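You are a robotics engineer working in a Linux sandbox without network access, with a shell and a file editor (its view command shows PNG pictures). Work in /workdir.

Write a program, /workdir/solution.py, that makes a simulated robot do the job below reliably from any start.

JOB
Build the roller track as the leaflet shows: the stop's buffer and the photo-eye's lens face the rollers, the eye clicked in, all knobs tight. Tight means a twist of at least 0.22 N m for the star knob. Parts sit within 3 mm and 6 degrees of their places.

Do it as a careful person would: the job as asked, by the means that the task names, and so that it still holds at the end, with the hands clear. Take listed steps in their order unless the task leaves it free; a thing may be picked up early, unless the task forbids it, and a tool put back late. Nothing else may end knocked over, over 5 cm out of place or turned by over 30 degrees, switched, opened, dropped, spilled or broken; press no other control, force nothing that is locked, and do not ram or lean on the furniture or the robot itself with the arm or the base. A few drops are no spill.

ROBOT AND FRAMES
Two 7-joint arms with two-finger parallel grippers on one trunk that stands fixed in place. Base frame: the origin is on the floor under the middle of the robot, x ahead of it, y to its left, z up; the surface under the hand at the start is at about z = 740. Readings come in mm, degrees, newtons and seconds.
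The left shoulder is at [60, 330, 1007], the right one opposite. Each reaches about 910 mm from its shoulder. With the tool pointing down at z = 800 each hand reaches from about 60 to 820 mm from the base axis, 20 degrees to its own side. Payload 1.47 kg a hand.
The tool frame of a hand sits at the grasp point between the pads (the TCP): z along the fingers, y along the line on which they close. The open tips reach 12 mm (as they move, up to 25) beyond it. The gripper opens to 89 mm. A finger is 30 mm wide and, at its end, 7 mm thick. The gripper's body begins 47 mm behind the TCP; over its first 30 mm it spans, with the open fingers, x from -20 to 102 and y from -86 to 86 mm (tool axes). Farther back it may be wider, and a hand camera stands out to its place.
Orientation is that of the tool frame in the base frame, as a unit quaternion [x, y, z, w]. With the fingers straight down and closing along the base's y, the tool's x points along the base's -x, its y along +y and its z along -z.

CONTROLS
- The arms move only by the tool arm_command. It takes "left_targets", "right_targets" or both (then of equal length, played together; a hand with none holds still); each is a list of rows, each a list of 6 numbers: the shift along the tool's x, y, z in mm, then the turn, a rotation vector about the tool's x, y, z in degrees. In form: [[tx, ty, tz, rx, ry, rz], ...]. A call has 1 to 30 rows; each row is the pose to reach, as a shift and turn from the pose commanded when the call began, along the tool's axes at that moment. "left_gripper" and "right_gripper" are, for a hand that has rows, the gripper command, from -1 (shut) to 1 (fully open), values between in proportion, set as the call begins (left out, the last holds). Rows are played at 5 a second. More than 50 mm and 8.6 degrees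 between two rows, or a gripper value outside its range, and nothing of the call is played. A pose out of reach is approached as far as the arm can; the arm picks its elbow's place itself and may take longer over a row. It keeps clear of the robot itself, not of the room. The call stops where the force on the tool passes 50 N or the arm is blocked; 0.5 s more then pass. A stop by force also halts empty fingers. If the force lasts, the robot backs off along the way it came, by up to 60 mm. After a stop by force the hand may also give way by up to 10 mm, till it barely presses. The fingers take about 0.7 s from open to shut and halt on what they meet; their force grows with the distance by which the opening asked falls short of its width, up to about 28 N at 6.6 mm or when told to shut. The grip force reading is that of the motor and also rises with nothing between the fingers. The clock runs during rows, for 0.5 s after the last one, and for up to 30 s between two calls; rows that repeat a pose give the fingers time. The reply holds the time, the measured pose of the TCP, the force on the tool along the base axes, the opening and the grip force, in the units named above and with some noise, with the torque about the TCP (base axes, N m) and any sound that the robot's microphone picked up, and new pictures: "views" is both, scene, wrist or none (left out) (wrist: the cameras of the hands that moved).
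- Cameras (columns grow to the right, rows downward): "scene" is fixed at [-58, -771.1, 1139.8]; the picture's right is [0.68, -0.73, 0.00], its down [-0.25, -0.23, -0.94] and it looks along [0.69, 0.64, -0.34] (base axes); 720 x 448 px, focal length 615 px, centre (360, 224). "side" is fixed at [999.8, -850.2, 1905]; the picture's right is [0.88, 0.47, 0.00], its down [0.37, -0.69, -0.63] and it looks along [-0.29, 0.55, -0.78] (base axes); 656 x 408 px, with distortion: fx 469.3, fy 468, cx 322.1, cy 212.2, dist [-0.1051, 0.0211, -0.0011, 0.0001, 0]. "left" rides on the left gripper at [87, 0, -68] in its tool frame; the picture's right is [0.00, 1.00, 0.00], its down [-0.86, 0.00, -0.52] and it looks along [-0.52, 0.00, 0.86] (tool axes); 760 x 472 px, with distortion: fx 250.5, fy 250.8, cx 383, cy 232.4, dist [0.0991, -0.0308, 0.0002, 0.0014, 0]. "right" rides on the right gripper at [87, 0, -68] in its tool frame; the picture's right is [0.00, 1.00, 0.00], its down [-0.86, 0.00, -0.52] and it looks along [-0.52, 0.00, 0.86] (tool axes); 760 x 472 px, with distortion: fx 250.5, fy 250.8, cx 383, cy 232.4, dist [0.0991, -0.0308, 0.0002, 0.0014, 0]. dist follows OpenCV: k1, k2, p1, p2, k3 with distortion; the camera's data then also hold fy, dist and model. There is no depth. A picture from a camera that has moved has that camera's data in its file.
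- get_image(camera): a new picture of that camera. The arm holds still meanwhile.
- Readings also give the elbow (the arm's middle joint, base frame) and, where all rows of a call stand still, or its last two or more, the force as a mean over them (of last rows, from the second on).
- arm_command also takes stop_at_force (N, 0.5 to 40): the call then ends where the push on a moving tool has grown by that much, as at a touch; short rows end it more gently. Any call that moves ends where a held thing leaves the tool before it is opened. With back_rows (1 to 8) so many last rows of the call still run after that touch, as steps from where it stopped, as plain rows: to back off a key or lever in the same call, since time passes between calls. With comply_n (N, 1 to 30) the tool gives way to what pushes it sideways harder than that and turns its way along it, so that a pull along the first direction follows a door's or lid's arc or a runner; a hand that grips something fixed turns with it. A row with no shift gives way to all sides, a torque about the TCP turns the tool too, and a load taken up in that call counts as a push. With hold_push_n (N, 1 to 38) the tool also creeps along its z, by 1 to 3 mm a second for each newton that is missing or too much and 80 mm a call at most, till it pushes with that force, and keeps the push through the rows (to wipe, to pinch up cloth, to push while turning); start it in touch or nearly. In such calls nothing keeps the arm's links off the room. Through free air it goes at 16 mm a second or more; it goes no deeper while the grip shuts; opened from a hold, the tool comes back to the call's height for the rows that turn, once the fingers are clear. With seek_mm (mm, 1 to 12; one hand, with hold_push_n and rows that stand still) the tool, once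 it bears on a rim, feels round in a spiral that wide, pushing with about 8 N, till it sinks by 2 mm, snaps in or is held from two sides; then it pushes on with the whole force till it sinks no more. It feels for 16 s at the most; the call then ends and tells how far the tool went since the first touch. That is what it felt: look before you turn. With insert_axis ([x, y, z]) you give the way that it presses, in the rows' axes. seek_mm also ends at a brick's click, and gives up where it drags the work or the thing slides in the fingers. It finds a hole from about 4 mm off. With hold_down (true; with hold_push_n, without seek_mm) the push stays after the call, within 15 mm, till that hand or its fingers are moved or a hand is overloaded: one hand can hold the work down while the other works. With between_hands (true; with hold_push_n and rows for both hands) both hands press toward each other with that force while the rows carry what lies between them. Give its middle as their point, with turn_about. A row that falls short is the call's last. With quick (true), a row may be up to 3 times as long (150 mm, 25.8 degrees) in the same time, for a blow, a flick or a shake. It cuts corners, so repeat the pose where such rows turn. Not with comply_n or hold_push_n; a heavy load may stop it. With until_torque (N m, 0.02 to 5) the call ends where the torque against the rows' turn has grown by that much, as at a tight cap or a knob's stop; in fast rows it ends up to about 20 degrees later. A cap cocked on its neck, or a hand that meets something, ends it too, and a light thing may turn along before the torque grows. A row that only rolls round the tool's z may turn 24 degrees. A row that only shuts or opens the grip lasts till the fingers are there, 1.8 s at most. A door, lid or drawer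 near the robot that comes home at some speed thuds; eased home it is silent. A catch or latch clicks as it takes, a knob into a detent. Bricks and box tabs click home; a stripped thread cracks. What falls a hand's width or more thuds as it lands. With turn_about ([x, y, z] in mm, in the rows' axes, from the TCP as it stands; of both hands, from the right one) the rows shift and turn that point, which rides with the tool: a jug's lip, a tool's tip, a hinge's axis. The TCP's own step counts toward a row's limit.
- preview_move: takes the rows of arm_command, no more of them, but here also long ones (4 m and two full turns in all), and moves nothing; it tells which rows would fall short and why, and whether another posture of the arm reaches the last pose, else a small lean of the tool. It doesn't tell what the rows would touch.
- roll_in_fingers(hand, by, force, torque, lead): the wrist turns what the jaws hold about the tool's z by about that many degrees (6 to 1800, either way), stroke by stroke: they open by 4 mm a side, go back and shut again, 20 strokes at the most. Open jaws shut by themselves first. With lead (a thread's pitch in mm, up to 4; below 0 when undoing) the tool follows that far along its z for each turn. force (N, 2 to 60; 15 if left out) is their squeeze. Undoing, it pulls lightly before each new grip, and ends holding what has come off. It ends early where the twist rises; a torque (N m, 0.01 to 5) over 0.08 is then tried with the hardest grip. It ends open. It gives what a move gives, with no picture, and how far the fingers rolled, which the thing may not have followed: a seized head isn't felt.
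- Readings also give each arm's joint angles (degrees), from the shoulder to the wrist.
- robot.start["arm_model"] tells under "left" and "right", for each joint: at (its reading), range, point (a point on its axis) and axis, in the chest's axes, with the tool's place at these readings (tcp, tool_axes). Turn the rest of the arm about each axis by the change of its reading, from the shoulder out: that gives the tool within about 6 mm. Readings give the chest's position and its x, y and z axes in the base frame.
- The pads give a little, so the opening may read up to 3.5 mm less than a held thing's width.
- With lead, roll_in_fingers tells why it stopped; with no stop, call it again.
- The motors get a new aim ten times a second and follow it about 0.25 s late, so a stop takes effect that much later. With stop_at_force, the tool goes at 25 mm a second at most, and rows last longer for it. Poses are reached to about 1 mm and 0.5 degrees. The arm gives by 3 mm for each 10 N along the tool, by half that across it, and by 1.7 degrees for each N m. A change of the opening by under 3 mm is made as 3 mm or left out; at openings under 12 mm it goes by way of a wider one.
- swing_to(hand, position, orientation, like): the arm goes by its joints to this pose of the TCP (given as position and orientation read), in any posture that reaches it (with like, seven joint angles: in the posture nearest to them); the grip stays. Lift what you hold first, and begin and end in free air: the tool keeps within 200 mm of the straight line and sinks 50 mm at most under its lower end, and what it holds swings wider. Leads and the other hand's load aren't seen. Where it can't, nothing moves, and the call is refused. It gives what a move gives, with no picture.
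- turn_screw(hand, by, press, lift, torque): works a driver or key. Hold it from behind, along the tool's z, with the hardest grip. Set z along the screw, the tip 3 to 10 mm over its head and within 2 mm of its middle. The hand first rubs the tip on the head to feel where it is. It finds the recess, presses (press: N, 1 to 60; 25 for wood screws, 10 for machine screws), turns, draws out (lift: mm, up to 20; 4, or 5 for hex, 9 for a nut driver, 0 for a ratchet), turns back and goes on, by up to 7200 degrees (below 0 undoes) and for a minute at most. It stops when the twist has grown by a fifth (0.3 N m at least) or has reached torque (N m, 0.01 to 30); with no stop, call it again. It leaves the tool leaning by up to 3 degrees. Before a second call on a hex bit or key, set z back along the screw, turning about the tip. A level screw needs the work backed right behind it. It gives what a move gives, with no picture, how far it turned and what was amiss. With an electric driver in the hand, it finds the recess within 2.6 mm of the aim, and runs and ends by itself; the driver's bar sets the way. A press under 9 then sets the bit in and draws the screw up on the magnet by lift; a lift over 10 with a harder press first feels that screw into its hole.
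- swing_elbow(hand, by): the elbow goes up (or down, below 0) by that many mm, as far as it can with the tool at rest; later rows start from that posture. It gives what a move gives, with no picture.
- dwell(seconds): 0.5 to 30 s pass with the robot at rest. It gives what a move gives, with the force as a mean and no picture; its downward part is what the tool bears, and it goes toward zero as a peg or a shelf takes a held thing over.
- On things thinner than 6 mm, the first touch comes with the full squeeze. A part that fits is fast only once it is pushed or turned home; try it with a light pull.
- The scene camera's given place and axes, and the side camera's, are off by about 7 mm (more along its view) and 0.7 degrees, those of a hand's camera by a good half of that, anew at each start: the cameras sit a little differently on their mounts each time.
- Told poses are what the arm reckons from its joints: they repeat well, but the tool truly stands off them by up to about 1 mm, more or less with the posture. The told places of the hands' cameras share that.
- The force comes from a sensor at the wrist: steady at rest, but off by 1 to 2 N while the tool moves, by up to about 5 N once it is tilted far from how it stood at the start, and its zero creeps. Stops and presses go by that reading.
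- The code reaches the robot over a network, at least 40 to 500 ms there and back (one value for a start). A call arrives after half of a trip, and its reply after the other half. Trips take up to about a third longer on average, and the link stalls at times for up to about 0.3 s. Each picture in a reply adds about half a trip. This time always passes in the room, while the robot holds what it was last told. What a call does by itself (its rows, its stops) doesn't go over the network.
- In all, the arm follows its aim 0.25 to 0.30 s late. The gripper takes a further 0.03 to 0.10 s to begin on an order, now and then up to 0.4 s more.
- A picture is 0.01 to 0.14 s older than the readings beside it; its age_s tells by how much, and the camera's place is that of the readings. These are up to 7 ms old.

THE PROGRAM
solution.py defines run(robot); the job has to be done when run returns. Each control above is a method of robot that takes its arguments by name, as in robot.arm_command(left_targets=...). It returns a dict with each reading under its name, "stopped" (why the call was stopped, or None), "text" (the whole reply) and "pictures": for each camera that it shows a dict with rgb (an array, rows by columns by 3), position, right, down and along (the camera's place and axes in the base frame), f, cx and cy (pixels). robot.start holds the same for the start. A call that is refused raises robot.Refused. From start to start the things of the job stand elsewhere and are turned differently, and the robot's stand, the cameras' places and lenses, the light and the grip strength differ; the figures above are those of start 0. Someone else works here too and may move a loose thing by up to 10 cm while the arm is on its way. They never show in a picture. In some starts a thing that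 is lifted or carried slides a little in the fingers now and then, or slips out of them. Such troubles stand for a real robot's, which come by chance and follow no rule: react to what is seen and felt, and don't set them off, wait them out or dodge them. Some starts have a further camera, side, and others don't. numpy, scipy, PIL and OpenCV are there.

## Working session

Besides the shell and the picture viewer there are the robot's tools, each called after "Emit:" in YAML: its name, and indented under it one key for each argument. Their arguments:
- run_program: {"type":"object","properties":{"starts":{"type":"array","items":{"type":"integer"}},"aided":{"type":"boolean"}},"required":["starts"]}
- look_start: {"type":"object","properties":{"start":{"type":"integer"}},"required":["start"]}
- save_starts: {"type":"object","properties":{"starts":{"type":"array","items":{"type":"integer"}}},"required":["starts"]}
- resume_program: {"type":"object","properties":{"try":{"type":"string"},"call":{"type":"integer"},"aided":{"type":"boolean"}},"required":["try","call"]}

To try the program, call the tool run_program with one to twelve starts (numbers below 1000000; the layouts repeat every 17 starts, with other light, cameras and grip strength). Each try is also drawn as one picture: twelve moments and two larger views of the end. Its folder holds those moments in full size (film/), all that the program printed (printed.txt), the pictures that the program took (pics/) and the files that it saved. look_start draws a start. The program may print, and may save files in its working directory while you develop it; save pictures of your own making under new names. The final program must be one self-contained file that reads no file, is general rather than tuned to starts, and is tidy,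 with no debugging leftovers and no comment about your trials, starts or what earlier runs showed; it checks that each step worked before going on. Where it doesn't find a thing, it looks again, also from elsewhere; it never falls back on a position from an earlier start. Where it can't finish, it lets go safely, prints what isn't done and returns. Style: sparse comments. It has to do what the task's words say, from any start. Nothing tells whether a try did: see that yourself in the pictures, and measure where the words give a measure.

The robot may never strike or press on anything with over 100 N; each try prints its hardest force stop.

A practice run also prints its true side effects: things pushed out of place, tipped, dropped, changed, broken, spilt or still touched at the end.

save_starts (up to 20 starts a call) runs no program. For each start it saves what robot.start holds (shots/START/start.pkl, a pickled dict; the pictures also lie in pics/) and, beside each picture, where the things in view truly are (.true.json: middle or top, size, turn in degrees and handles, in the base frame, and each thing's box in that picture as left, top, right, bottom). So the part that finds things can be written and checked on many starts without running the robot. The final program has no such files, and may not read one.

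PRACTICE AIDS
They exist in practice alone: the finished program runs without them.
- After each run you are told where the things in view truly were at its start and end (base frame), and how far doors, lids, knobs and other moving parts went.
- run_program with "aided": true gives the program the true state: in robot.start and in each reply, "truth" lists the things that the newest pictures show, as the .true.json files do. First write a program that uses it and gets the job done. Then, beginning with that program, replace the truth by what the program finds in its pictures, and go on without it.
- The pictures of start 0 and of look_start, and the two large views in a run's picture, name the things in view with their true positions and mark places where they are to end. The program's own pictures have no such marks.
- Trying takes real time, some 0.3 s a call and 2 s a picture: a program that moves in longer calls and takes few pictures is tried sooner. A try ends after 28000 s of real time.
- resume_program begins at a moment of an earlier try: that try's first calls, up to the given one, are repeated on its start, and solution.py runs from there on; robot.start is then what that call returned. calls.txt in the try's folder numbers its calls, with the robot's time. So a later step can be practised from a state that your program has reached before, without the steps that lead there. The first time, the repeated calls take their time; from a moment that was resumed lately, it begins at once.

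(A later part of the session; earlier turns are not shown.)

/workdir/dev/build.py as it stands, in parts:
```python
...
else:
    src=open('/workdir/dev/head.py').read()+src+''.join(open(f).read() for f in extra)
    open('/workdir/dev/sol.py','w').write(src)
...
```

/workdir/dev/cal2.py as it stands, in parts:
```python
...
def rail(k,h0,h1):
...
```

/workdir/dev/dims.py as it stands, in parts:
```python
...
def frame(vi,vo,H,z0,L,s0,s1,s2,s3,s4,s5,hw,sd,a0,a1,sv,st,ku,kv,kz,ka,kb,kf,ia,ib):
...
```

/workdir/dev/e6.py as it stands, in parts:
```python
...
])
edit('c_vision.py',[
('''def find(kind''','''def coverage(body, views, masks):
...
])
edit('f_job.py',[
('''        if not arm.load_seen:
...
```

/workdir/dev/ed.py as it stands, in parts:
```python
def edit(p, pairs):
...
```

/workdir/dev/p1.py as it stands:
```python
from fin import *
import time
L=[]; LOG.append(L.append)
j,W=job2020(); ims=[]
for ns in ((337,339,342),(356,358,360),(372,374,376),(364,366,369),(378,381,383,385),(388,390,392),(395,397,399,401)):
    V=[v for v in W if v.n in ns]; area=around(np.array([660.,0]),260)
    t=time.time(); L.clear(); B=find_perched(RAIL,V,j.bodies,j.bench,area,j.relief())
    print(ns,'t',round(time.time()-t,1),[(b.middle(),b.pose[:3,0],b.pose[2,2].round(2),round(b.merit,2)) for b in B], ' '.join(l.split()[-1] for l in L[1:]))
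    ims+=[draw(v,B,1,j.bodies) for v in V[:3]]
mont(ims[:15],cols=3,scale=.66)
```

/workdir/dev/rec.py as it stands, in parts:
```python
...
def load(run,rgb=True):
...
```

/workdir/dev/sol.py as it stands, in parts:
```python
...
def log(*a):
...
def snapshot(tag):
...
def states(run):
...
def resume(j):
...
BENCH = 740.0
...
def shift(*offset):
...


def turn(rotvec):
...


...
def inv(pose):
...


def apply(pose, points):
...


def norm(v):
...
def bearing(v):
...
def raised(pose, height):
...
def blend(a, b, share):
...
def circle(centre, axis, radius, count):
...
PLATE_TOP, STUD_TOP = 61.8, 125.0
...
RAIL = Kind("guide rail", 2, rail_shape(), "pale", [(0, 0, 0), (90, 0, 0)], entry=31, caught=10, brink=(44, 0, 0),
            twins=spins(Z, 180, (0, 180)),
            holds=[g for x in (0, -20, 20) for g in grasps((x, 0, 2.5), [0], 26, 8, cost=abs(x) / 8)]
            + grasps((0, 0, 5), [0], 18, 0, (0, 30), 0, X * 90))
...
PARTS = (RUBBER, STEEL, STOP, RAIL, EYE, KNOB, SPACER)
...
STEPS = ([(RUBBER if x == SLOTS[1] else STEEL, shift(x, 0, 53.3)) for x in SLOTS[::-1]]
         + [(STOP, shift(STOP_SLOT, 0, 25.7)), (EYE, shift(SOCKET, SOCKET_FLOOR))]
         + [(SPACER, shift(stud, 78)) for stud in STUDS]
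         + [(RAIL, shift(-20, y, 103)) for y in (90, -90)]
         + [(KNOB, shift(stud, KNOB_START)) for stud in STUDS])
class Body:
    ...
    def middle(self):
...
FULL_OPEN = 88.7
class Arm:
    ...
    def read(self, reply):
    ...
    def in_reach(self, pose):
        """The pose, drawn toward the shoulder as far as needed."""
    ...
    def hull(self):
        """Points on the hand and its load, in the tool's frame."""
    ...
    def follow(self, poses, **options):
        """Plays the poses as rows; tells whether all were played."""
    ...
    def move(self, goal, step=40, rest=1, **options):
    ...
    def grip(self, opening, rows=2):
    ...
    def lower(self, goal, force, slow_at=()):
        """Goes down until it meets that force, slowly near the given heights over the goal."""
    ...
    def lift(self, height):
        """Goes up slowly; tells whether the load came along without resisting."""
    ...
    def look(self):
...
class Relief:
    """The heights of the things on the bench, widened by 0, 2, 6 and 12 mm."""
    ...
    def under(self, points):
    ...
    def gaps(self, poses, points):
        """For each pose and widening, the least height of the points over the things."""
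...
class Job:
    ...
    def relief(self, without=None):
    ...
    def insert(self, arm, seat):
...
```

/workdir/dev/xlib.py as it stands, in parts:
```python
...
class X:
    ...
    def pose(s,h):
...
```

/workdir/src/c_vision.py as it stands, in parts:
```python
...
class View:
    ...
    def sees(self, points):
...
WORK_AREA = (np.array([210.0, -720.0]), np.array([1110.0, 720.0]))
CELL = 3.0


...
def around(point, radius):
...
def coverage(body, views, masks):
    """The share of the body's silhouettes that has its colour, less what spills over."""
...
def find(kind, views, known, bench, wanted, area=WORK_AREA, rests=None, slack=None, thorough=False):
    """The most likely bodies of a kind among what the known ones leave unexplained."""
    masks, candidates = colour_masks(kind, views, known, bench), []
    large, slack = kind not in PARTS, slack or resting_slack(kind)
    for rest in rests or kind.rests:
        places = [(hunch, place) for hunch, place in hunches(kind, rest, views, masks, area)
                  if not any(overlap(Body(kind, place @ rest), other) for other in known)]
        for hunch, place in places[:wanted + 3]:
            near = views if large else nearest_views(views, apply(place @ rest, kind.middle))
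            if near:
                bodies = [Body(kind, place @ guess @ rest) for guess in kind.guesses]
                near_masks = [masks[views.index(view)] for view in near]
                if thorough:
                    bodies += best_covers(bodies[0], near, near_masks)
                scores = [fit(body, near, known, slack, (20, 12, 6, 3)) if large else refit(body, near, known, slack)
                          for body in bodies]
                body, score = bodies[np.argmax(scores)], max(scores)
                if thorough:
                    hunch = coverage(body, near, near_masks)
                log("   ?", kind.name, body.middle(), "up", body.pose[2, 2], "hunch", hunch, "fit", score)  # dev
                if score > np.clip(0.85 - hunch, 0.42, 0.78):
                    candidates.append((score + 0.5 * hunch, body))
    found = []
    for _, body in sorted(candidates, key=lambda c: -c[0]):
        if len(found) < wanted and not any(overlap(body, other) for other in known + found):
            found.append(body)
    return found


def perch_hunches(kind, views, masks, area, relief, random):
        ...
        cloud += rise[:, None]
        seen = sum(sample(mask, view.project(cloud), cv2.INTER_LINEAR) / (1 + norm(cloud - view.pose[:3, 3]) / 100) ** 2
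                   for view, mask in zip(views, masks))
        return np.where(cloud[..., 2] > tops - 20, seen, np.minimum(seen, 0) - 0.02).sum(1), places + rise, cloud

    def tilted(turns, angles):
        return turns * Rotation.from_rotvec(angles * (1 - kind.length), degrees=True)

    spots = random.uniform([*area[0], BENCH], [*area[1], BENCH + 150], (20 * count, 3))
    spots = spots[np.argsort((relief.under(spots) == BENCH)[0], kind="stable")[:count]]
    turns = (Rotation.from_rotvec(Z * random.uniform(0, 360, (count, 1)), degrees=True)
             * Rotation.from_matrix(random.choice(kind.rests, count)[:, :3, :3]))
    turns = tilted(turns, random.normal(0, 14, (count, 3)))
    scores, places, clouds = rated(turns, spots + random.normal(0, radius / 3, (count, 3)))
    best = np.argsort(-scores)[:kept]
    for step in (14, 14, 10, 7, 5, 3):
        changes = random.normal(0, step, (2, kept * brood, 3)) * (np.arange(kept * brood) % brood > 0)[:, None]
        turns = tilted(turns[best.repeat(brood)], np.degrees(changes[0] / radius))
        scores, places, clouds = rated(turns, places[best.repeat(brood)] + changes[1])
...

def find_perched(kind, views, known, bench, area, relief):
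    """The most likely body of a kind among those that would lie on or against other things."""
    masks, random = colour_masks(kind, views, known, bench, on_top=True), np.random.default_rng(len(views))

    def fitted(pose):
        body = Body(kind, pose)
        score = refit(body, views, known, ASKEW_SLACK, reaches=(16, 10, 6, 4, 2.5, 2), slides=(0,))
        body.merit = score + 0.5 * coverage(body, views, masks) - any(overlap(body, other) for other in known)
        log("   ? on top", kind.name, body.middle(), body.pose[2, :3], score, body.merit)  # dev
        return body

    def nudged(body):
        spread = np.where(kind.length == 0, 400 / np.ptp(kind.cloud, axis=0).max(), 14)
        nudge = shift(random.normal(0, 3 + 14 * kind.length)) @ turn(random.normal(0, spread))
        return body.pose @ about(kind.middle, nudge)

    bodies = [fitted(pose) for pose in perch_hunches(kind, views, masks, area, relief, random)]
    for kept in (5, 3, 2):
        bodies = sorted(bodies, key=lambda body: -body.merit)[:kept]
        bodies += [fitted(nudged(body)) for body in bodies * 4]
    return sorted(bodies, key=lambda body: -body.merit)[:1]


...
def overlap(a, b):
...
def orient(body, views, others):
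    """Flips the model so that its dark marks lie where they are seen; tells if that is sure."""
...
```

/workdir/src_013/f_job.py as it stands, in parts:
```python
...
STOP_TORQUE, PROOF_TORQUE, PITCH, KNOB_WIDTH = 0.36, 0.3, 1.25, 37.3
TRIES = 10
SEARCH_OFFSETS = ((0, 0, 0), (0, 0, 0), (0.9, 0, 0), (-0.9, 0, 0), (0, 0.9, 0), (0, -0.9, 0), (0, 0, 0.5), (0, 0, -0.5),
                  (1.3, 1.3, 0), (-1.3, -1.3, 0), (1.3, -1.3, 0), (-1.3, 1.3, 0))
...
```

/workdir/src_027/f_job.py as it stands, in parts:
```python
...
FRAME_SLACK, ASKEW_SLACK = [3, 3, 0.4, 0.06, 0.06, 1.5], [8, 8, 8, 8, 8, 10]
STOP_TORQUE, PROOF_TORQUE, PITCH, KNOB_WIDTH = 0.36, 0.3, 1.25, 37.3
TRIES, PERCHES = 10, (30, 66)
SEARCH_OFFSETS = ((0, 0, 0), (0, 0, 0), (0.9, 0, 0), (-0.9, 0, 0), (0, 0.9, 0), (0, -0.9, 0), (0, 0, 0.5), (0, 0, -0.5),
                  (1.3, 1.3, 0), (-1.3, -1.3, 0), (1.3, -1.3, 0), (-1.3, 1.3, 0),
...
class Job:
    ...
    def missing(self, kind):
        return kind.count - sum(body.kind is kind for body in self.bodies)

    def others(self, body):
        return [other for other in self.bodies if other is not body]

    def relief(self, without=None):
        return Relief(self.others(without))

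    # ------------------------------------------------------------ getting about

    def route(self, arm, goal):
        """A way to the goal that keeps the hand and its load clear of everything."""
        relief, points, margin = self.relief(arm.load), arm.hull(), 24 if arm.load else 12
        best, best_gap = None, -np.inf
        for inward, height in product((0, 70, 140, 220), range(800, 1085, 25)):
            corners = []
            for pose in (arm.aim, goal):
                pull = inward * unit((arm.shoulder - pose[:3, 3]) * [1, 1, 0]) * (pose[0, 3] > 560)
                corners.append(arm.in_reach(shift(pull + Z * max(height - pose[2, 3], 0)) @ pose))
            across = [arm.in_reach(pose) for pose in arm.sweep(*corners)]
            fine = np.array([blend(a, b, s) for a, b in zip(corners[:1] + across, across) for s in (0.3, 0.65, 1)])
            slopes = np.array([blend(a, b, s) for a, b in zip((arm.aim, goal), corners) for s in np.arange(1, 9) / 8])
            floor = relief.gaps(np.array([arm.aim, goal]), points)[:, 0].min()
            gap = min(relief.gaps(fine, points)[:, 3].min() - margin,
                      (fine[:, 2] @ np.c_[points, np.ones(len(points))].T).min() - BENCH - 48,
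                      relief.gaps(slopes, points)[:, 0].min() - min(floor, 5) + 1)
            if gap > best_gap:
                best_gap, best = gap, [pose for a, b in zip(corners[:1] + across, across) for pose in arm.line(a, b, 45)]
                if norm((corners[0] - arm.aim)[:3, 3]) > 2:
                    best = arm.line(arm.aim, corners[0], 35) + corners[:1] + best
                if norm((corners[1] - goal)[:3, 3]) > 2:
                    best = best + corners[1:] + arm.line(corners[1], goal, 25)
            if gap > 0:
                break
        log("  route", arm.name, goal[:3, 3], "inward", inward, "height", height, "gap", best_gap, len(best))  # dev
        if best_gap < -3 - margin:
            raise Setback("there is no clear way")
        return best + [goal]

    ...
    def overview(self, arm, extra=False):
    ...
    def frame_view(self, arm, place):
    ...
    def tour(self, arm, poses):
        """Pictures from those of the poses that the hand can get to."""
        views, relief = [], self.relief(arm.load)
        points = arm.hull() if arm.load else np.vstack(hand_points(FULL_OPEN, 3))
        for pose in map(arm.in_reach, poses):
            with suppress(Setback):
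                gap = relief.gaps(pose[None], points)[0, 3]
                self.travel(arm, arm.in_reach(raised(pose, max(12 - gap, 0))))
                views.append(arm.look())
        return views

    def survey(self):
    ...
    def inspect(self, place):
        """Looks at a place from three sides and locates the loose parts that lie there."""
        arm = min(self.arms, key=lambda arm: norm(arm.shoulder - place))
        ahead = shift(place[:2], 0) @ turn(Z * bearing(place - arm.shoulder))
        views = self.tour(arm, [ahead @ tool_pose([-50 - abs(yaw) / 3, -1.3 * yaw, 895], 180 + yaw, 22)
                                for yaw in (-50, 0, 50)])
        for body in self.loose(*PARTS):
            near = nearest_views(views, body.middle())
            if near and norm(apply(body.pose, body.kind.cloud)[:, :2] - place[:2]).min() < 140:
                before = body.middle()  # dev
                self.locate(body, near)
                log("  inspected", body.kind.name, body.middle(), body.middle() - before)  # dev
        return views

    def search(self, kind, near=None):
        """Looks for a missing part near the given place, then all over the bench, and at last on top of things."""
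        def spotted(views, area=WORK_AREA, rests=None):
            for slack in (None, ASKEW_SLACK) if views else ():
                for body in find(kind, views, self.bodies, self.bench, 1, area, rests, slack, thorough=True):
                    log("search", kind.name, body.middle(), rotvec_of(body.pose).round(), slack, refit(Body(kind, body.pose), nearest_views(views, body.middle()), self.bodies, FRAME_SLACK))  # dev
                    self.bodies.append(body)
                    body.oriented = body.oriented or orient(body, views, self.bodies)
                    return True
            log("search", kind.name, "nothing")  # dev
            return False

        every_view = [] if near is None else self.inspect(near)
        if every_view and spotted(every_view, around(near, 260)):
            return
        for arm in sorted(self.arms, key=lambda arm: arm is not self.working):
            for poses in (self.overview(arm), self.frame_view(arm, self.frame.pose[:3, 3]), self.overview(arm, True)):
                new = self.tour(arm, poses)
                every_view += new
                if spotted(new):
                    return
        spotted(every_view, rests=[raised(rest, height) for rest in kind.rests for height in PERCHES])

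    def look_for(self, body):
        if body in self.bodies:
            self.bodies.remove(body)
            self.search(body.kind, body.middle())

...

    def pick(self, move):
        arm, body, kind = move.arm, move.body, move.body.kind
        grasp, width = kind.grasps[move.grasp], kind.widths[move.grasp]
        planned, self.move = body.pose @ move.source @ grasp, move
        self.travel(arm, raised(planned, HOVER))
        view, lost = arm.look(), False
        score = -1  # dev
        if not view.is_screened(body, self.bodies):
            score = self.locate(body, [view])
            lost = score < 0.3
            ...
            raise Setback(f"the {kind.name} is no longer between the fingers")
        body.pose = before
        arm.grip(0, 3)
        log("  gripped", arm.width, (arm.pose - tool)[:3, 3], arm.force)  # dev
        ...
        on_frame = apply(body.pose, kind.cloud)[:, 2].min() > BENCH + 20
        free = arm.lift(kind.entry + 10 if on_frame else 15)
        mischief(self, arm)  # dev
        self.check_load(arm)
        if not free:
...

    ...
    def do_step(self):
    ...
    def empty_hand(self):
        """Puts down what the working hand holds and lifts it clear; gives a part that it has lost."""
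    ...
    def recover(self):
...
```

```bash
cd /workdir; python3 - <<'E'
import sys,re; sys.path.insert(0,'/workdir/dev')
from ed import edit
edit('c_vision.py',[('''    spots = random.uniform([*area[0], BENCH], [*area[1], BENCH + 150], (20 * count, 3))
    spots = spots[np.argsort((relief.under(spots) == BENCH)[0], kind="stable")[:count]]
''','''    spots = random.uniform([*area[0], BENCH], [*area[1], BENCH + 150], (count, 12, 3))
    spots = spots[np.arange(count), (relief.under(spots) > BENCH).argmax(1)]
''')])
E
python3 dev/build.py lib; cd dev; python3 p1.py 2>&1
```

```text
(337, 339, 342) t 7.4 [(array([642.6 ,  -5.27, 836.06]), array([-0.43, -0.89,  0.17]), np.float64(0.98), np.float64(1.15))] 0.55 0.67 1.14 -0.44 0.58 0.38 0.62 0.56 0.54 1.14 0.65 0.65 0.55 0.56 0.53 0.59 0.52 0.54 0.53 0.69 0.33 0.66 0.75 0.67 0.77 0.81 0.65 0.74 0.71 0.59 1.13 1.15 0.67 0.69 0.69 1.14 0.47 0.77 0.57 0.53 0.66 0.69 0.44 0.67 1.14 0.78 1.14 0.87 0.58 0.76 1.14 1.14 1.14 1.14 1.14 0.88 1.14 0.78 0.59 0.91
(356, 358, 360) t 6.1 [(array([673.36,  51.63, 824.56]), array([ 0.64,  0.75, -0.14]), np.float64(0.98), np.float64(0.92))] 0.91 0.59 0.54 0.34 0.91 0.46 0.90 0.38 0.86 0.56 0.45 0.56 0.21 0.53 0.41 0.32 0.40 0.27 0.10 0.09 0.54 0.91 0.51 0.56 0.90 0.58 0.57 0.48 0.58 0.39 0.92 0.40 0.44 0.53 0.64 0.91 0.35 0.91 0.54 0.54 0.58 0.91 0.61 0.46 0.91 0.42 0.91 0.91 0.44 0.53 0.91 0.91 0.91 0.91 0.62 0.53 0.91 0.57 0.24 0.92
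(372, 374, 376) t 6.6 [(array([674.61,  50.75, 827.06]), array([ 0.65,  0.75, -0.14]), np.float64(0.98), np.float64(1.09))] 0.64 0.64 0.47 0.49 1.09 1.09 0.51 0.46 -0.46 0.64 0.64 0.59 0.50 0.48 1.09 -0.59 -0.43 0.37 0.70 0.26 0.43 1.08 1.08 0.79 0.57 1.08 0.80 1.08 1.08 0.59 1.06 1.09 0.55 0.50 0.51 1.08 0.47 1.09 0.70 0.66 0.75 1.08 0.47 0.70 1.08 0.69 1.08 1.09 0.68 0.61 1.08 1.08 1.08 1.09 1.09 0.70 1.08 1.08 1.08 1.08
(364, 366, 369) t 4.7 [(array([675.01,  50.16, 827.46]), array([-0.65, -0.75,  0.12]), np.float64(0.98), np.float64(1.0))] 0.42 0.67 0.46 0.90 0.26 0.33 0.36 0.30 0.44 0.41 0.33 0.52 0.99 0.99 0.19 0.35 0.45 0.54 -0.49 0.17 0.14 0.50 0.99 0.52 0.56 0.99 0.50 1.00 0.62 0.46 0.99 0.88 0.58 0.53 0.45 1.00 0.51 1.00 0.40 0.44 0.64 1.00 0.39 0.66 1.00 0.73 1.00 1.00 0.66 0.66 1.00 0.68 1.00 1.00 0.48 0.61 1.00 1.00 1.00 1.00
(378, 381, 383, 385) t 1.0 [] 
(388, 390, 392) t 3.3 [(array([621.5 ,  -5.04, 844.39]), array([0.  , 0.75, 0.67]), np.float64(0.55), np.float64(1.14))] 0.50 0.52 0.72 0.72 0.64 0.50 0.54 0.40 0.80 0.66 0.57 0.79 0.57 0.51 0.52 0.71 0.74 0.72 0.69 0.78 0.30 0.78 0.77 0.77 0.31 0.77 0.84 0.83 0.58 0.64 1.14 0.92 0.88 0.48 0.60 0.55 0.45 0.80 0.68 0.61 0.78 0.63 0.56 0.80 0.82 0.91 0.74 0.85 0.44 1.03 0.92 0.85 1.12 0.82 1.09 1.12 0.89 1.02 0.77 1.08
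(395, 397, 399, 401) t 8.2 [(array([674.67,  50.31, 825.96]), array([ 0.65,  0.75, -0.13]), np.float64(0.98), np.float64(1.11))] -0.36 0.72 -0.26 0.60 0.70 0.50 0.49 0.46 1.11 0.49 0.48 0.44 0.42 0.52 -0.59 0.49 -0.43 -0.57 0.45 0.60 1.11 0.65 0.56 0.54 0.61 0.90 0.61 0.65 0.36 0.67 1.11 0.53 0.73 -0.35 0.82 0.81 0.73 0.66 0.39 0.84 1.11 1.04 1.11 0.79 1.11 1.11 1.11 0.75 0.88 0.76 0.74 1.11 1.11 0.92 0.81 1.11 1.11 1.11 1.03 1.04
```

View /workdir/v/a.png

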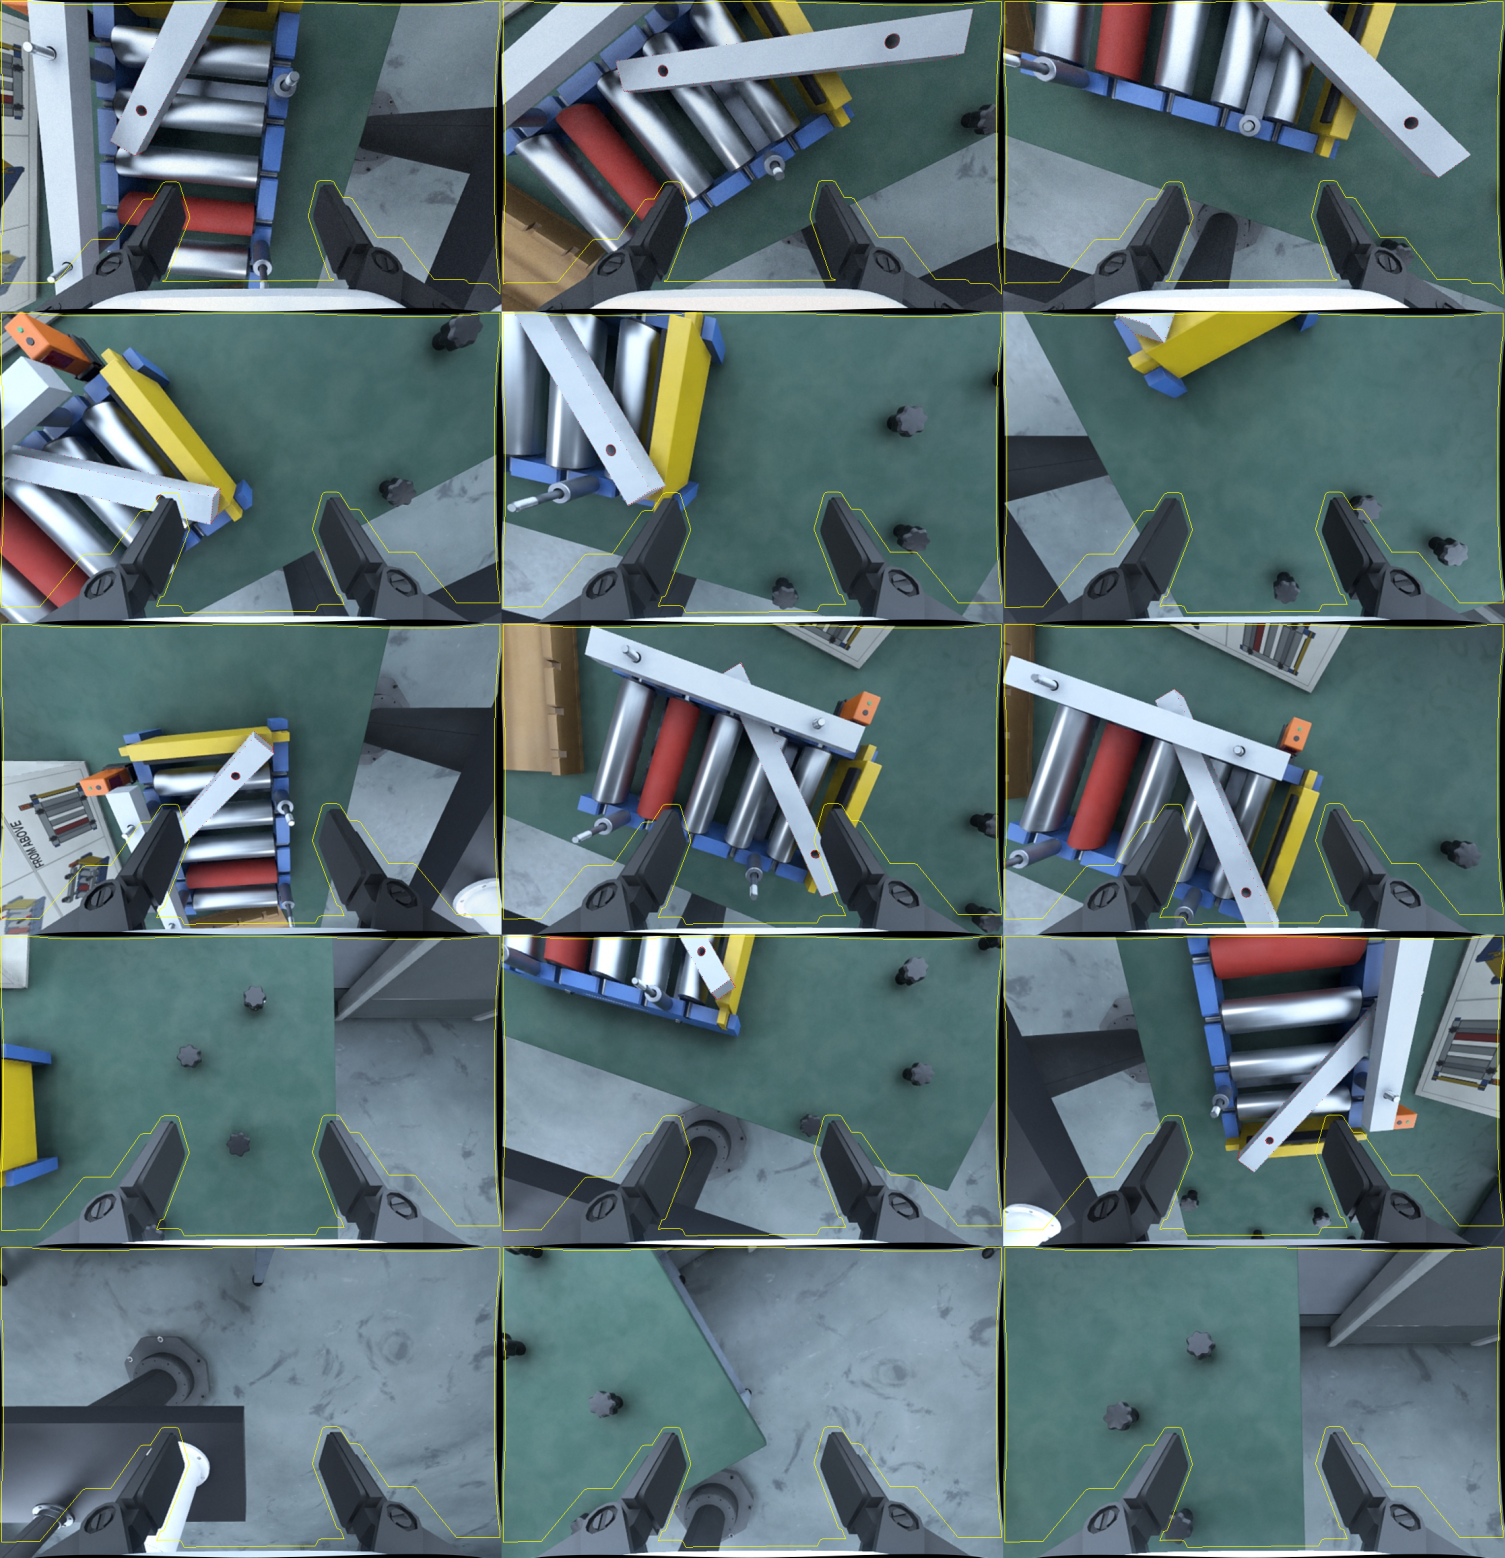

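```bash
cd /workdir; python3 - <<'E'
import sys,re; sys.path.insert(0,'/workdir/dev')
from ed import edit
edit('c_vision.py',[
('''        body.merit = score + 0.5 * coverage(body, views, masks) - any(overlap(body, other) for other in known)
        log("   ? on top", kind.name, body.middle(), body.pose[2, :3], score, body.merit)  # dev
''','''        shares = sorted(view.sees(apply(body.pose, kind.cloud)).mean() for view in views)
        doubtful = sum(shares) < 0.8 or sum(shares[:-1]) < 0.2 or any(overlap(body, other) for other in known)
        body.merit = score + 0.5 * coverage(body, views, masks) - doubtful
        log("   ? on top", kind.name, body.middle(), body.pose[2, :3], score, body.merit)  # dev
'''),
('''    return sorted(bodies, key=lambda body: -body.merit)[:1]
''','''    bodies.sort(key=lambda body: -body.merit)
    for body in bodies[:1]: log("  on top", kind.name, body.middle(), body.pose[2, :3], body.merit, coverage(body, views, masks))  # dev
    return [body for body in bodies[:1] if body.merit > least]
'''),
('''def find_perched(kind, views, known, bench, area, relief):''','''def find_perched(kind, views, known, bench, area, relief, least=0.8):'''),
('''                if score > np.clip(0.85 - hunch, 0.42, 0.78):
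                    candidates.append((score + 0.5 * hunch, body))
    found = []
    for _, body in sorted(candidates, key=lambda c: -c[0]):
''','''                if score > np.clip(0.85 - hunch, 0.42, 0.78):
                    body.merit = score + 0.5 * hunch
                    candidates.append(body)
    found = []
    for body in sorted(candidates, key=lambda body: -body.merit):
'''),
])
s=open('src/f_job.py').read()
a=s.index('    def search(self'); b=s.index('    def look_for(')
s=s[:a]+'''    def spot(self, kind, views, area=WORK_AREA):
        """Tells whether the pictures show a missing part; one that lies on other things gets a second look."""
        found = (find(kind, views, self.bodies, self.bench, 1, area, thorough=True)
                 or find(kind, views, self.bodies, self.bench, 1, area, slack=ASKEW_SLACK, thorough=True))
        least = max([LEAST_MERIT] + [body.merit + 0.12 for body in found])
        for body in find_perched(kind, views, self.bodies, self.bench, area, self.relief(), least):
            self.bodies.append(body)
            place = body.middle()
            views = self.inspect(place)
            self.bodies.remove(body)
            found = find_perched(kind, views, self.bodies, self.bench, around(place, 70), self.relief()) or found
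        for body in found:
            self.bodies.append(body)
            body.oriented = orient(body, views, self.bodies) if kind.marks else True
            log("search", kind.name, body.middle(), body.pose[2, :3], body.merit)  # dev
        return bool(found)

    def search(self, kind, near=None):
        """Looks for a missing part near the given place, and then all over the bench."""
        views = [] if near is None else self.inspect(near)
        if views and self.spot(kind, views, around(near, 260)):
            return
        for arm in sorted(self.arms, key=lambda arm: arm is not self.working):
            for poses in (self.overview(arm), self.frame_view(arm, self.frame.pose[:3, 3]), self.overview(arm, True)):
                views = self.tour(arm, poses)
                if views and self.spot(kind, views):
                    return
        log("search", kind.name, "nothing")  # dev

'''+s[b:]
open('src/f_job.py','w').write(s)
edit('c_vision.py',[('least=0.8):','least=LEAST_MERIT):'),('CELL = 3.0\n','CELL, LEAST_MERIT = 3.0, 0.8\n')])
edit('f_job.py',[
('TRIES, PERCHES = 10, (30, 66)\n','TRIES = 10\n'),
('''    # ------------------------------------------------------------ getting about

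''','''    # ------------------------------------------------------------ getting about

    def margin(self, arm):
        """The height to keep over things; a missing part may lie on top of them."""
        return 55 if any(self.missing(kind) for kind in PARTS) else 24 if arm.load else 12

'''),
('arm.hull(), 24 if arm.load else 12','arm.hull(), self.margin(arm)'),
('raised(pose, max(12 - gap, 0))','raised(pose, max(self.margin(arm) - gap, 0))'),
('''        ahead = shift(place[:2], 0) @ turn(Z * bearing(place - arm.shoulder))
''','''        ground = self.relief().under(np.vstack([circle(place, Z, radius, 16)[0] for radius in (40, 80)]))
        ahead = shift(place[:2], min(ground.mean() - BENCH, 70)) @ turn(Z * bearing(place - arm.shoulder))
'''),
('''        free = arm.lift(kind.entry + 10 if on_frame else 15)
''','''        self.draw_out(arm)
        free = arm.lift(kind.entry + 10 if on_frame else 15)
'''),
('''    def pick(self, move):
''','''    def draw_out(self, arm):
        """Slides the load along its length if it lies under a mounted rail."""
        body, rails = arm.load, Relief([other for other in self.bodies if other.kind is RAIL and other.seat is not None])
        slides = [shift(along * body.pose[:3, :3] @ body.kind.length) for along in sorted(range(-120, 121, 10), key=abs)]
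        first = np.argmax(rails.gaps(np.array(slides) @ body.pose, body.kind.cloud)[:, 2] > -12)
        if first:
            log("  draw out", slides[first][:3, 3])  # dev
            arm.lower(slides[first] @ arm.aim, 14)

    def pick(self, move):
'''),
])
E
cat > dev/mis3.py <<'E'


DROPPED = set()
def mischief(job, arm):
    kind = arm.load.kind
    seed = int(abs(job.frame.pose[0, 3] * 100 + job.frame.pose[1, 3] * 10)) + job.step
    rng = np.random.default_rng(seed)
    if job.step in DROPPED or job.step not in DROP_STEPS or STEPS[job.step][0] is not kind or not job.move.final:
        return
    DROPPED.add(job.step)
    goal = job.move.target @ inv(arm.held)
    way = job.route(arm, raised(goal, max(STUD_TOP + 15 - (apply(job.move.target, kind.cloud)[:, 2].min() - BENCH), kind.entry + 32)))
    fine = [blend(a, b, s) for a, b in zip(way, way[1:]) for s in (0, .33, .66)]
    local = np.array([apply(inv(job.frame.pose) @ p @ arm.held, kind.middle) for p in fine])
    ok = np.nonzero((np.abs(local[:, 0]) < 175) & (np.abs(local[:, 1]) < 105) & (norm(local[:, :2] - (inv(job.frame.pose) @ job.move.target)[:2, 3]) > 20))[0]
    if not len(ok):
        return log("no drop place")
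    k = rng.choice(ok)
    arm.follow(way[:k // 3 + 1] + [fine[k]])
    log("MISCHIEF", kind.name, local[k], (arm.pose @ arm.held)[:3, 3])
    arm.grip(min(arm.load_width + 24, FULL_OPEN), 4)
    arm.move(arm.in_reach(raised(arm.aim, 50)))
    arm.grip(0, 3)


def _no_tighten(self, knob):
    pass
Job.tighten = _no_tighten


def _build(self):
    if resume(self) is None:
        self.survey()
    while self.step <= max(DROP_STEPS):
        snapshot("step")
        for attempt in range(4):
            try:
                if attempt:
                    self.recover()
                self.do_step()
                break
            except Setback as setback:
                log("SETBACK", setback); print(self.step, setback)
                if "was found" in str(setback): attempt = 9; break
        if not [b for b in self.bodies if b.step == self.step]:
            print("GAVE UP", self.step); log("GAVE UP", self.step)
            with suppress(Setback):
                self.empty_hand()
            if self.step < 13: return
        self.step += 1
Job.build = _build
E
echo 'DROP_STEPS = (11, 12, 13, 14, 15)' > dev/dropA.py; echo 'DROP_STEPS = (1, 4, 5, 6, 7, 8)' > dev/dropB.py
python3 dev/build.py dev dev/mis3.py dev/dropA.py; cd dev; python3 -c "
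from at import *
for r in ('026_start2009','026_start2012','026_start178','022_start184','022_start179','022_start181'):
    print(r,[(s['step'],n) for n,t,s in states('/workdir/runs/'+r) if t=='step' and s['step'] in (1,5,11,13)])"
```

```text
026_start2009 [(1, 50), (5, 116), (11, 246), (13, 284)]
026_start2012 [(1, 51), (5, 118), (11, 281), (13, 381)]
026_start178 [(1, 50), (5, 114), (11, 245), (13, 292)]
022_start184 [(1, 50)]
022_start179 [(1, 50), (5, 114), (11, 221), (13, 285)]
022_start181 [(1, 50), (5, 114), (11, 267), (13, 350)]
```

Emit:
run_program:
  starts: [2009,2020,2016]

```text
start 2009: the program ran to its end; ended at 2156 s after 678 calls; force stops 0; side effects: track knob3 on the floor; picture: runs/028_start2009/film.png
truly, at the start (base frame, mm): track frame middle [694.0, 10.0, 802.0], turned -91.0 degrees; steel roller middle [625.0, 325.0, 770.0], turned 0.0 degrees; rubber roller middle [814.0, 358.0, 759.0], turned 172.0 degrees; steel roller middle [505.0, 325.0, 770.0], turned 0.0 degrees; steel roller middle [685.0, 325.0, 770.0], turned 0.0 degrees; steel roller middle [565.0, 325.0, 770.0], turned 0.0 degrees; end stop middle [536.0, 77.0, 773.0], turned 0.0 degrees; guide rail middle [624.0, -239.0, 749.0], turned 1.0 degrees; spacer middle [518.0, -73.0, 756.0], turned 108.0 degrees; spacer middle [817.0, -229.0, 756.0], turned 24.0 degrees; guide rail middle [696.0, -316.0, 749.0], turned 2.0 degrees; spacer middle [634.0, -477.0, 756.0], turned -115.0 degrees; spacer middle [519.0, -461.0, 756.0], turned 41.0 degrees; photo-eye middle [501.0, -339.0, 750.0], turned 66.0 degrees; star knob middle [440.0, -119.0, 755.0], turned 43.0 degrees; star knob middle [811.0, -425.0, 755.0], turned -21.0 degrees
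truly, at the end (base frame, mm): track frame middle [694.0, 10.0, 802.0], turned -91.0 degrees; steel roller middle [672.0, 31.0, 793.0], turned 89.0 degrees; rubber roller middle [672.0, 91.0, 793.0], turned 89.0 degrees; steel roller middle [669.0, -89.0, 793.0], turned 89.0 degrees; steel roller middle [674.0, 150.0, 793.0], turned 89.0 degrees; steel roller middle [670.0, -29.0, 793.0], turned 89.0 degrees; end stop middle [668.0, -139.0, 799.0], turned -91.0 degrees; guide rail middle [762.0, 30.0, 843.0], turned 89.0 degrees; spacer middle [763.0, 119.0, 818.0], turned 107.0 degrees; spacer middle [760.0, -61.0, 818.0], turned 68.0 degrees; guide rail middle [582.0, 32.0, 843.0], turned -91.0 degrees; spacer middle [582.0, 123.0, 818.0], turned -85.0 degrees; spacer middle [580.0, -58.0, 818.0], turned 82.0 degrees; photo-eye middle [797.0, -110.0, 813.0], turned -91.0 degrees; star knob middle [611.0, 122.0, 808.0], turned 92.0 degrees; star knob middle [763.0, 119.0, 874.0], turned 7.0 degrees
10 the spacer is no longer between the fingers
11 the guide rail slipped out
12 the guide rail slipped out
13 the star knob slipped out
14 the star knob slipped out
15 the star knob was not where it had been
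15 the star knob was not where it had been
15 the star knob slipped out
15 the star knob was not where it had been
GAVE UP 15

start 2020: the program ran to its end; ended at 716 s after 277 calls; force stops 0; side effects: none; picture: runs/028_start2020/film.png
truly, at the start (base frame, mm): track frame middle [664.0, 112.0, 802.0], turned -85.0 degrees; steel roller middle [650.0, 471.0, 770.0], turned 22.0 degrees; rubber roller middle [761.0, 516.0, 770.0], turned 22.0 degrees; steel roller middle [538.0, 425.0, 770.0], turned 22.0 degrees; steel roller middle [705.0, 493.0, 770.0], turned 22.0 degrees; steel roller middle [594.0, 448.0, 770.0], turned 22.0 degrees; end stop middle [469.0, 96.0, 773.0], turned 2.0 degrees; guide rail middle [689.0, -123.0, 749.0], turned 5.0 degrees; spacer middle [473.0, -77.0, 756.0], turned 69.0 degrees; spacer middle [469.0, -380.0, 756.0], turned -30.0 degrees; guide rail middle [660.0, -198.0, 749.0], turned -2.0 degrees; spacer middle [607.0, -245.0, 756.0], turned -174.0 degrees; spacer middle [899.0, -346.0, 756.0], turned 18.0 degrees; photo-eye middle [905.0, -188.0, 750.0], turned 147.0 degrees; star knob middle [457.0, -239.0, 755.0], turned -172.0 degrees; star knob middle [602.0, -378.0, 755.0], turned -15.0 degrees
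truly, at the end (base frame, mm): track frame middle [664.0, 112.0, 802.0], turned -85.0 degrees; steel roller middle [638.0, 130.0, 793.0], turned 95.0 degrees; rubber roller middle [632.0, 189.0, 793.0], turned 95.0 degrees; steel roller middle [650.0, 10.0, 793.0], turned 96.0 degrees; steel roller middle [628.0, 249.0, 793.0], turned 95.0 degrees; steel roller middle [644.0, 70.0, 793.0], turned 95.0 degrees; end stop middle [655.0, -39.0, 799.0], turned -85.0 degrees; guide rail middle [689.0, -123.0, 749.0], turned 5.0 degrees; spacer middle [473.0, -77.0, 756.0], turned 69.0 degrees; spacer middle [469.0, -380.0, 756.0], turned -30.0 degrees; guide rail middle [660.0, -198.0, 749.0], turned -2.0 degrees; spacer middle [607.0, -245.0, 756.0], turned -174.0 degrees; spacer middle [899.0, -346.0, 756.0], turned 18.0 degrees; photo-eye middle [466.0, -142.0, 763.0], turned -130.0 degrees; star knob middle [457.0, -239.0, 755.0], turned -172.0 degrees; star knob middle [602.0, -378.0, 755.0], turned -15.0 degrees
4 the steel roller slipped out
5 the end stop slipped out
6 the photo-eye is held the wrong way round
6 the photo-eye is held the wrong way round
6 the photo-eye is held the wrong way round
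6 the photo-eye is held the wrong way round
GAVE UP 6

start 2016: the program ran to its end; ended at 1478 s after 643 calls; force stops 0; side effects: none; picture: runs/028_start2016/film.png
truly, at the start (base frame, mm): track frame middle [547.0, -73.0, 802.0], turned -95.0 degrees; steel roller middle [417.0, 227.0, 759.0], turned -3.0 degrees; rubber roller middle [727.0, 280.0, 770.0], turned -8.0 degrees; steel roller middle [489.0, 314.0, 770.0], turned -8.0 degrees; steel roller middle [667.0, 288.0, 770.0], turned -8.0 degrees; steel roller middle [548.0, 306.0, 770.0], turned -8.0 degrees; end stop middle [379.0, -50.0, 773.0], turned 0.0 degrees; guide rail middle [499.0, -284.0, 749.0], turned 1.0 degrees; spacer middle [339.0, -129.0, 756.0], turned 111.0 degrees; spacer middle [472.0, -571.0, 756.0], turned 128.0 degrees; guide rail middle [513.0, -346.0, 749.0], turned 3.0 degrees; spacer middle [775.0, -387.0, 756.0], turned 91.0 degrees; spacer middle [401.0, -590.0, 756.0], turned -135.0 degrees; photo-eye middle [492.0, -465.0, 750.0], turned -66.0 degrees; star knob middle [628.0, -560.0, 755.0], turned -110.0 degrees; star knob middle [605.0, -450.0, 755.0], turned 108.0 degrees
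truly, at the end (base frame, mm): track frame middle [546.0, -73.0, 802.0], turned -95.0 degrees; steel roller middle [536.0, 69.0, 793.0], turned -95.0 degrees; rubber roller middle [529.0, 8.0, 793.0], turned -95.0 degrees; steel roller middle [519.0, -111.0, 793.0], turned -95.0 degrees; steel roller middle [513.0, -171.0, 793.0], turned -95.0 degrees; steel roller middle [524.0, -51.0, 793.0], turned -95.0 degrees; end stop middle [510.0, -219.0, 799.0], turned -95.0 degrees; guide rail middle [436.0, -44.0, 843.0], turned 85.0 degrees; spacer middle [426.0, -132.0, 818.0], turned 160.0 degrees; spacer middle [623.0, 30.0, 818.0], turned 138.0 degrees; guide rail middle [615.0, -60.0, 843.0], turned 85.0 degrees; spacer middle [606.0, -150.0, 818.0], turned 86.0 degrees; spacer middle [443.0, 47.0, 818.0], turned -110.0 degrees; photo-eye middle [640.0, -200.0, 813.0], turned -95.0 degrees; star knob middle [469.0, -74.0, 813.0], turned -58.0 degrees; star knob middle [443.0, 47.0, 874.0], turned 138.0 degrees
7 the spacer was not where it had been
11 the guide rail slipped out
11 the guide rail does not go in
12 the guide rail slipped out
13 the star knob slipped out
14 the star knob slipped out
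15 the star knob slipped out
15 the star knob cannot be gripped
```

```bash
cd /workdir; dev/lv 028_start2020 95 280 'route|frame|\?|above|lowered|verify|pushed|text' | cut -c1-170
```

```text
98 move steel roller [-140. 0. 53.3] left cost 9.91 from [705.08 492.46 770.54] to [627.46 248.49 793.3 ] lean 12.78
100 seen steel roller 0.84 [-2.01 -0.54 0.01] [ 0.01 0. -0.09]
103 close 0.82 [-0.37 0.04 -0.02] [ 0.01 0. -0.01]
104 gripped 37.10 [-0.23 0.13 0.09] [-0.89 0.61 0.4 ]
106 stop left stopped in row 5 (left hand): the held thing left the tool; the commanded pose is now the measured one [691.6 459. 858.8] [-0.6 0. -0.1]
106 SETBACK the steel roller slipped out
115 on top steel roller [701.87 492.35 771. ] [-0.09 0.01 1. ] 1.15 0.77
115 search steel roller [701.93 492.28 770.87] [ 0. -0.01 1. ] 1.14
115 move steel roller [-140. 0. 53.3] left cost 9.92 from [701.93 492.28 770.87] to [627.46 248.49 793.3 ] lean 12.78
117 seen steel roller 0.84 [-0.56 -0.34 0. ] [ 0. 0. -0.04]
120 close 0.82 [-0.04 0.31 -0.02] [0.01 0. 0.02]
121 gripped 37.10 [ 0.18 -0.11 0.06] [0.13 0.46 0.47]
124 load 0.77 [-0.36 -0.43 0.06] [-0.02 -0.11 0.12]
126 load 0.74 [-0.01 -0.1 0.28] [ 0.02 -0.09 -0.16]
131 move end stop [152. 0. 25.7] right cost 8.41 from [469.1 95.67 773.03] to [654.64 -41.69 765.7 ] lean 8.00
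134 seen end stop 0.89 [0.47 0.04 0.01] [-0. 0. -0.06]
137 close 0.86 [0.08 0.03 0.02] [-0.01 -0. -0.07]
138 gripped 24.00 [0.52 0.51 1.1 ] [ 0.5 -0.22 -0.16]
140 stop right stopped in row 4 (right hand): the held thing left the tool; the commanded pose is now the measured one [469.6 93.2 924.8] [ 0.3 -0.2 -
140 SETBACK the end stop slipped out
150 on top end stop [475.39 100.51 773.44] [-0. 0.01 1. ] 1.07 0.51
158 inspected end stop [475.38 100.52 773.44] [-0.01 0.01 -0. ]
158 on top end stop [475.49 100.54 773.42] [ 0. -0. 1.] 1.07 0.54
158 search end stop [475.49 100.54 773.42] [ 0. -0. 1.] 1.07
161 move end stop [152. 0. 25.7] right cost 8.38 from [475.34 100.16 773.37] to [654.64 -41.69 765.7 ] lean 8.00
164 seen end stop 0.88 [ 0.99 0.28 -0.02] [0. 0. 0.01]
167 close 0.88 [-0.16 -0.28 -0.02] [-0.01 0. -0.02]
168 gripped 24.00 [ 0.03 0.23 -0.01] [ 0.39 -0.13 0.2 ]
171 load 0.92 [-0.53 0.14 -0.14] [-0.04 -0.31 -0.03]
173 load 0.88 [-0.02 0.04 -0.09] [0.01 0.03 0. ]
178 move photo-eye [118. 126.8 50.5] right cost 45.70 from [ 906.16 -189.52 750.15] to [ 497.67 -485.49 750. ] lean 45.00
180 seen photo-eye 0.97 [-1.2 0.4 -0.01] [-0. -0. -1.11]
183 close 0.88 [-0.38 0.13 -0.06] [ 0. -0. 0.02]
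184 gripped 46.10 [-0.17 -0.23 0.27] [ 0.22 -0.23 0.21]
187 load 0.99 [ 0.02 -0.09 -0.15] [-0.07 -0.01 0.06]
189 put down [ 0.39 0.42 -0.14] [ 0.6 -0.5 0.2]
191 move photo-eye [118. 126.8 50.5] right cost 29.12 from [ 520.45 -479.69 750. ] to [460. 60. 740.] lean 52.00
194 seen photo-eye 0.80 [ 0.75 -0.28 -0. ] [-0. 0.01 -0.27]
197 close 0.83 [-5.56 -1.97 0.05] [ 0. -0.01 0.73]
198 gripped 30.10 [-0.16 0.13 0.17] [ 0.65 -0.15 -0.15]
201 load 0.38 [-0.06 -0.12 -0.8 ] [ 0.03 -11.17 -0.07]
203 put down [0.6 0.03 1.02] [ 0.3 -0.4 0.8]
213 inspected spacer [473.25 -77.04 756.01] [-0.58 0.28 0.01]
213 search photo-eye [459.84 73.91 763.03] [-0. 0. 1.] 1.18
213 move photo-eye [118. 126.8 50.5] right cost 13.80 from [459.84 73.91 763.03] to [778.27 3.36 790.5 ] lean 22.00
218 seen photo-eye 0.96 [ 0.47 0.24 -0.01] [-0. 0. -0.45]
221 close 0.85 [-0.24 0.04 -0.01] [0. 0.01 0.01]
222 gripped 20.00 [-0.15 -0.31 -0.06] [ 0.37 -0.3 -0.08]
228 load 0.78 [ 4.89 0.37 -9.29] [-0.03 20.24 0.01]
228 SETBACK the photo-eye is held the wrong way round
235 load 0.69 [-3.43 0.02 7.27] [ 0. -18.57 -0.01]
235 SETBACK the photo-eye is held the wrong way round
242 load 0.69 [ 0.08 0.08 -0.05] [-0. 0.19 0. ]
244 put down [ 0.7 -0. -2.34] [ 0.2 -0.4 0.4]
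246 move photo-eye [118. 126.8 50.5] left cost 15.54 from [475.63 194.9 763. ] to [778.27 3.36 790.5 ] lean 22.00
253 seen photo-eye 0.94 [0.27 1.74 0. ] [-0. 0. 0.14]
256 close 0.81 [ 0.32 -0.33 0. ] [-0. 0. -0.68]
257 gripped 20.00 [ 0.1 0.26 -0.14] [ 0.38 1.01 -0.05]
261 load 0.80 [ 1.32 0.08 -12.53] [-0.01 13.04 0. ]
261 SETBACK the photo-eye is held the wrong way round
266 load 0.69 [ 1.89 0.14 10.58] [ -0.01 -13.23 0.02]
266 SETBACK the photo-eye is held the wrong way round
266 GAVE UP 6
270 load 0.69 [ 0.13 -0.11 0.06] [-0. 0. 0.]
272 put down [ 0.36 0.37 -1.23] [ 0. 0.8 -0.1]
277 end cpu 106.33 rss 290
```

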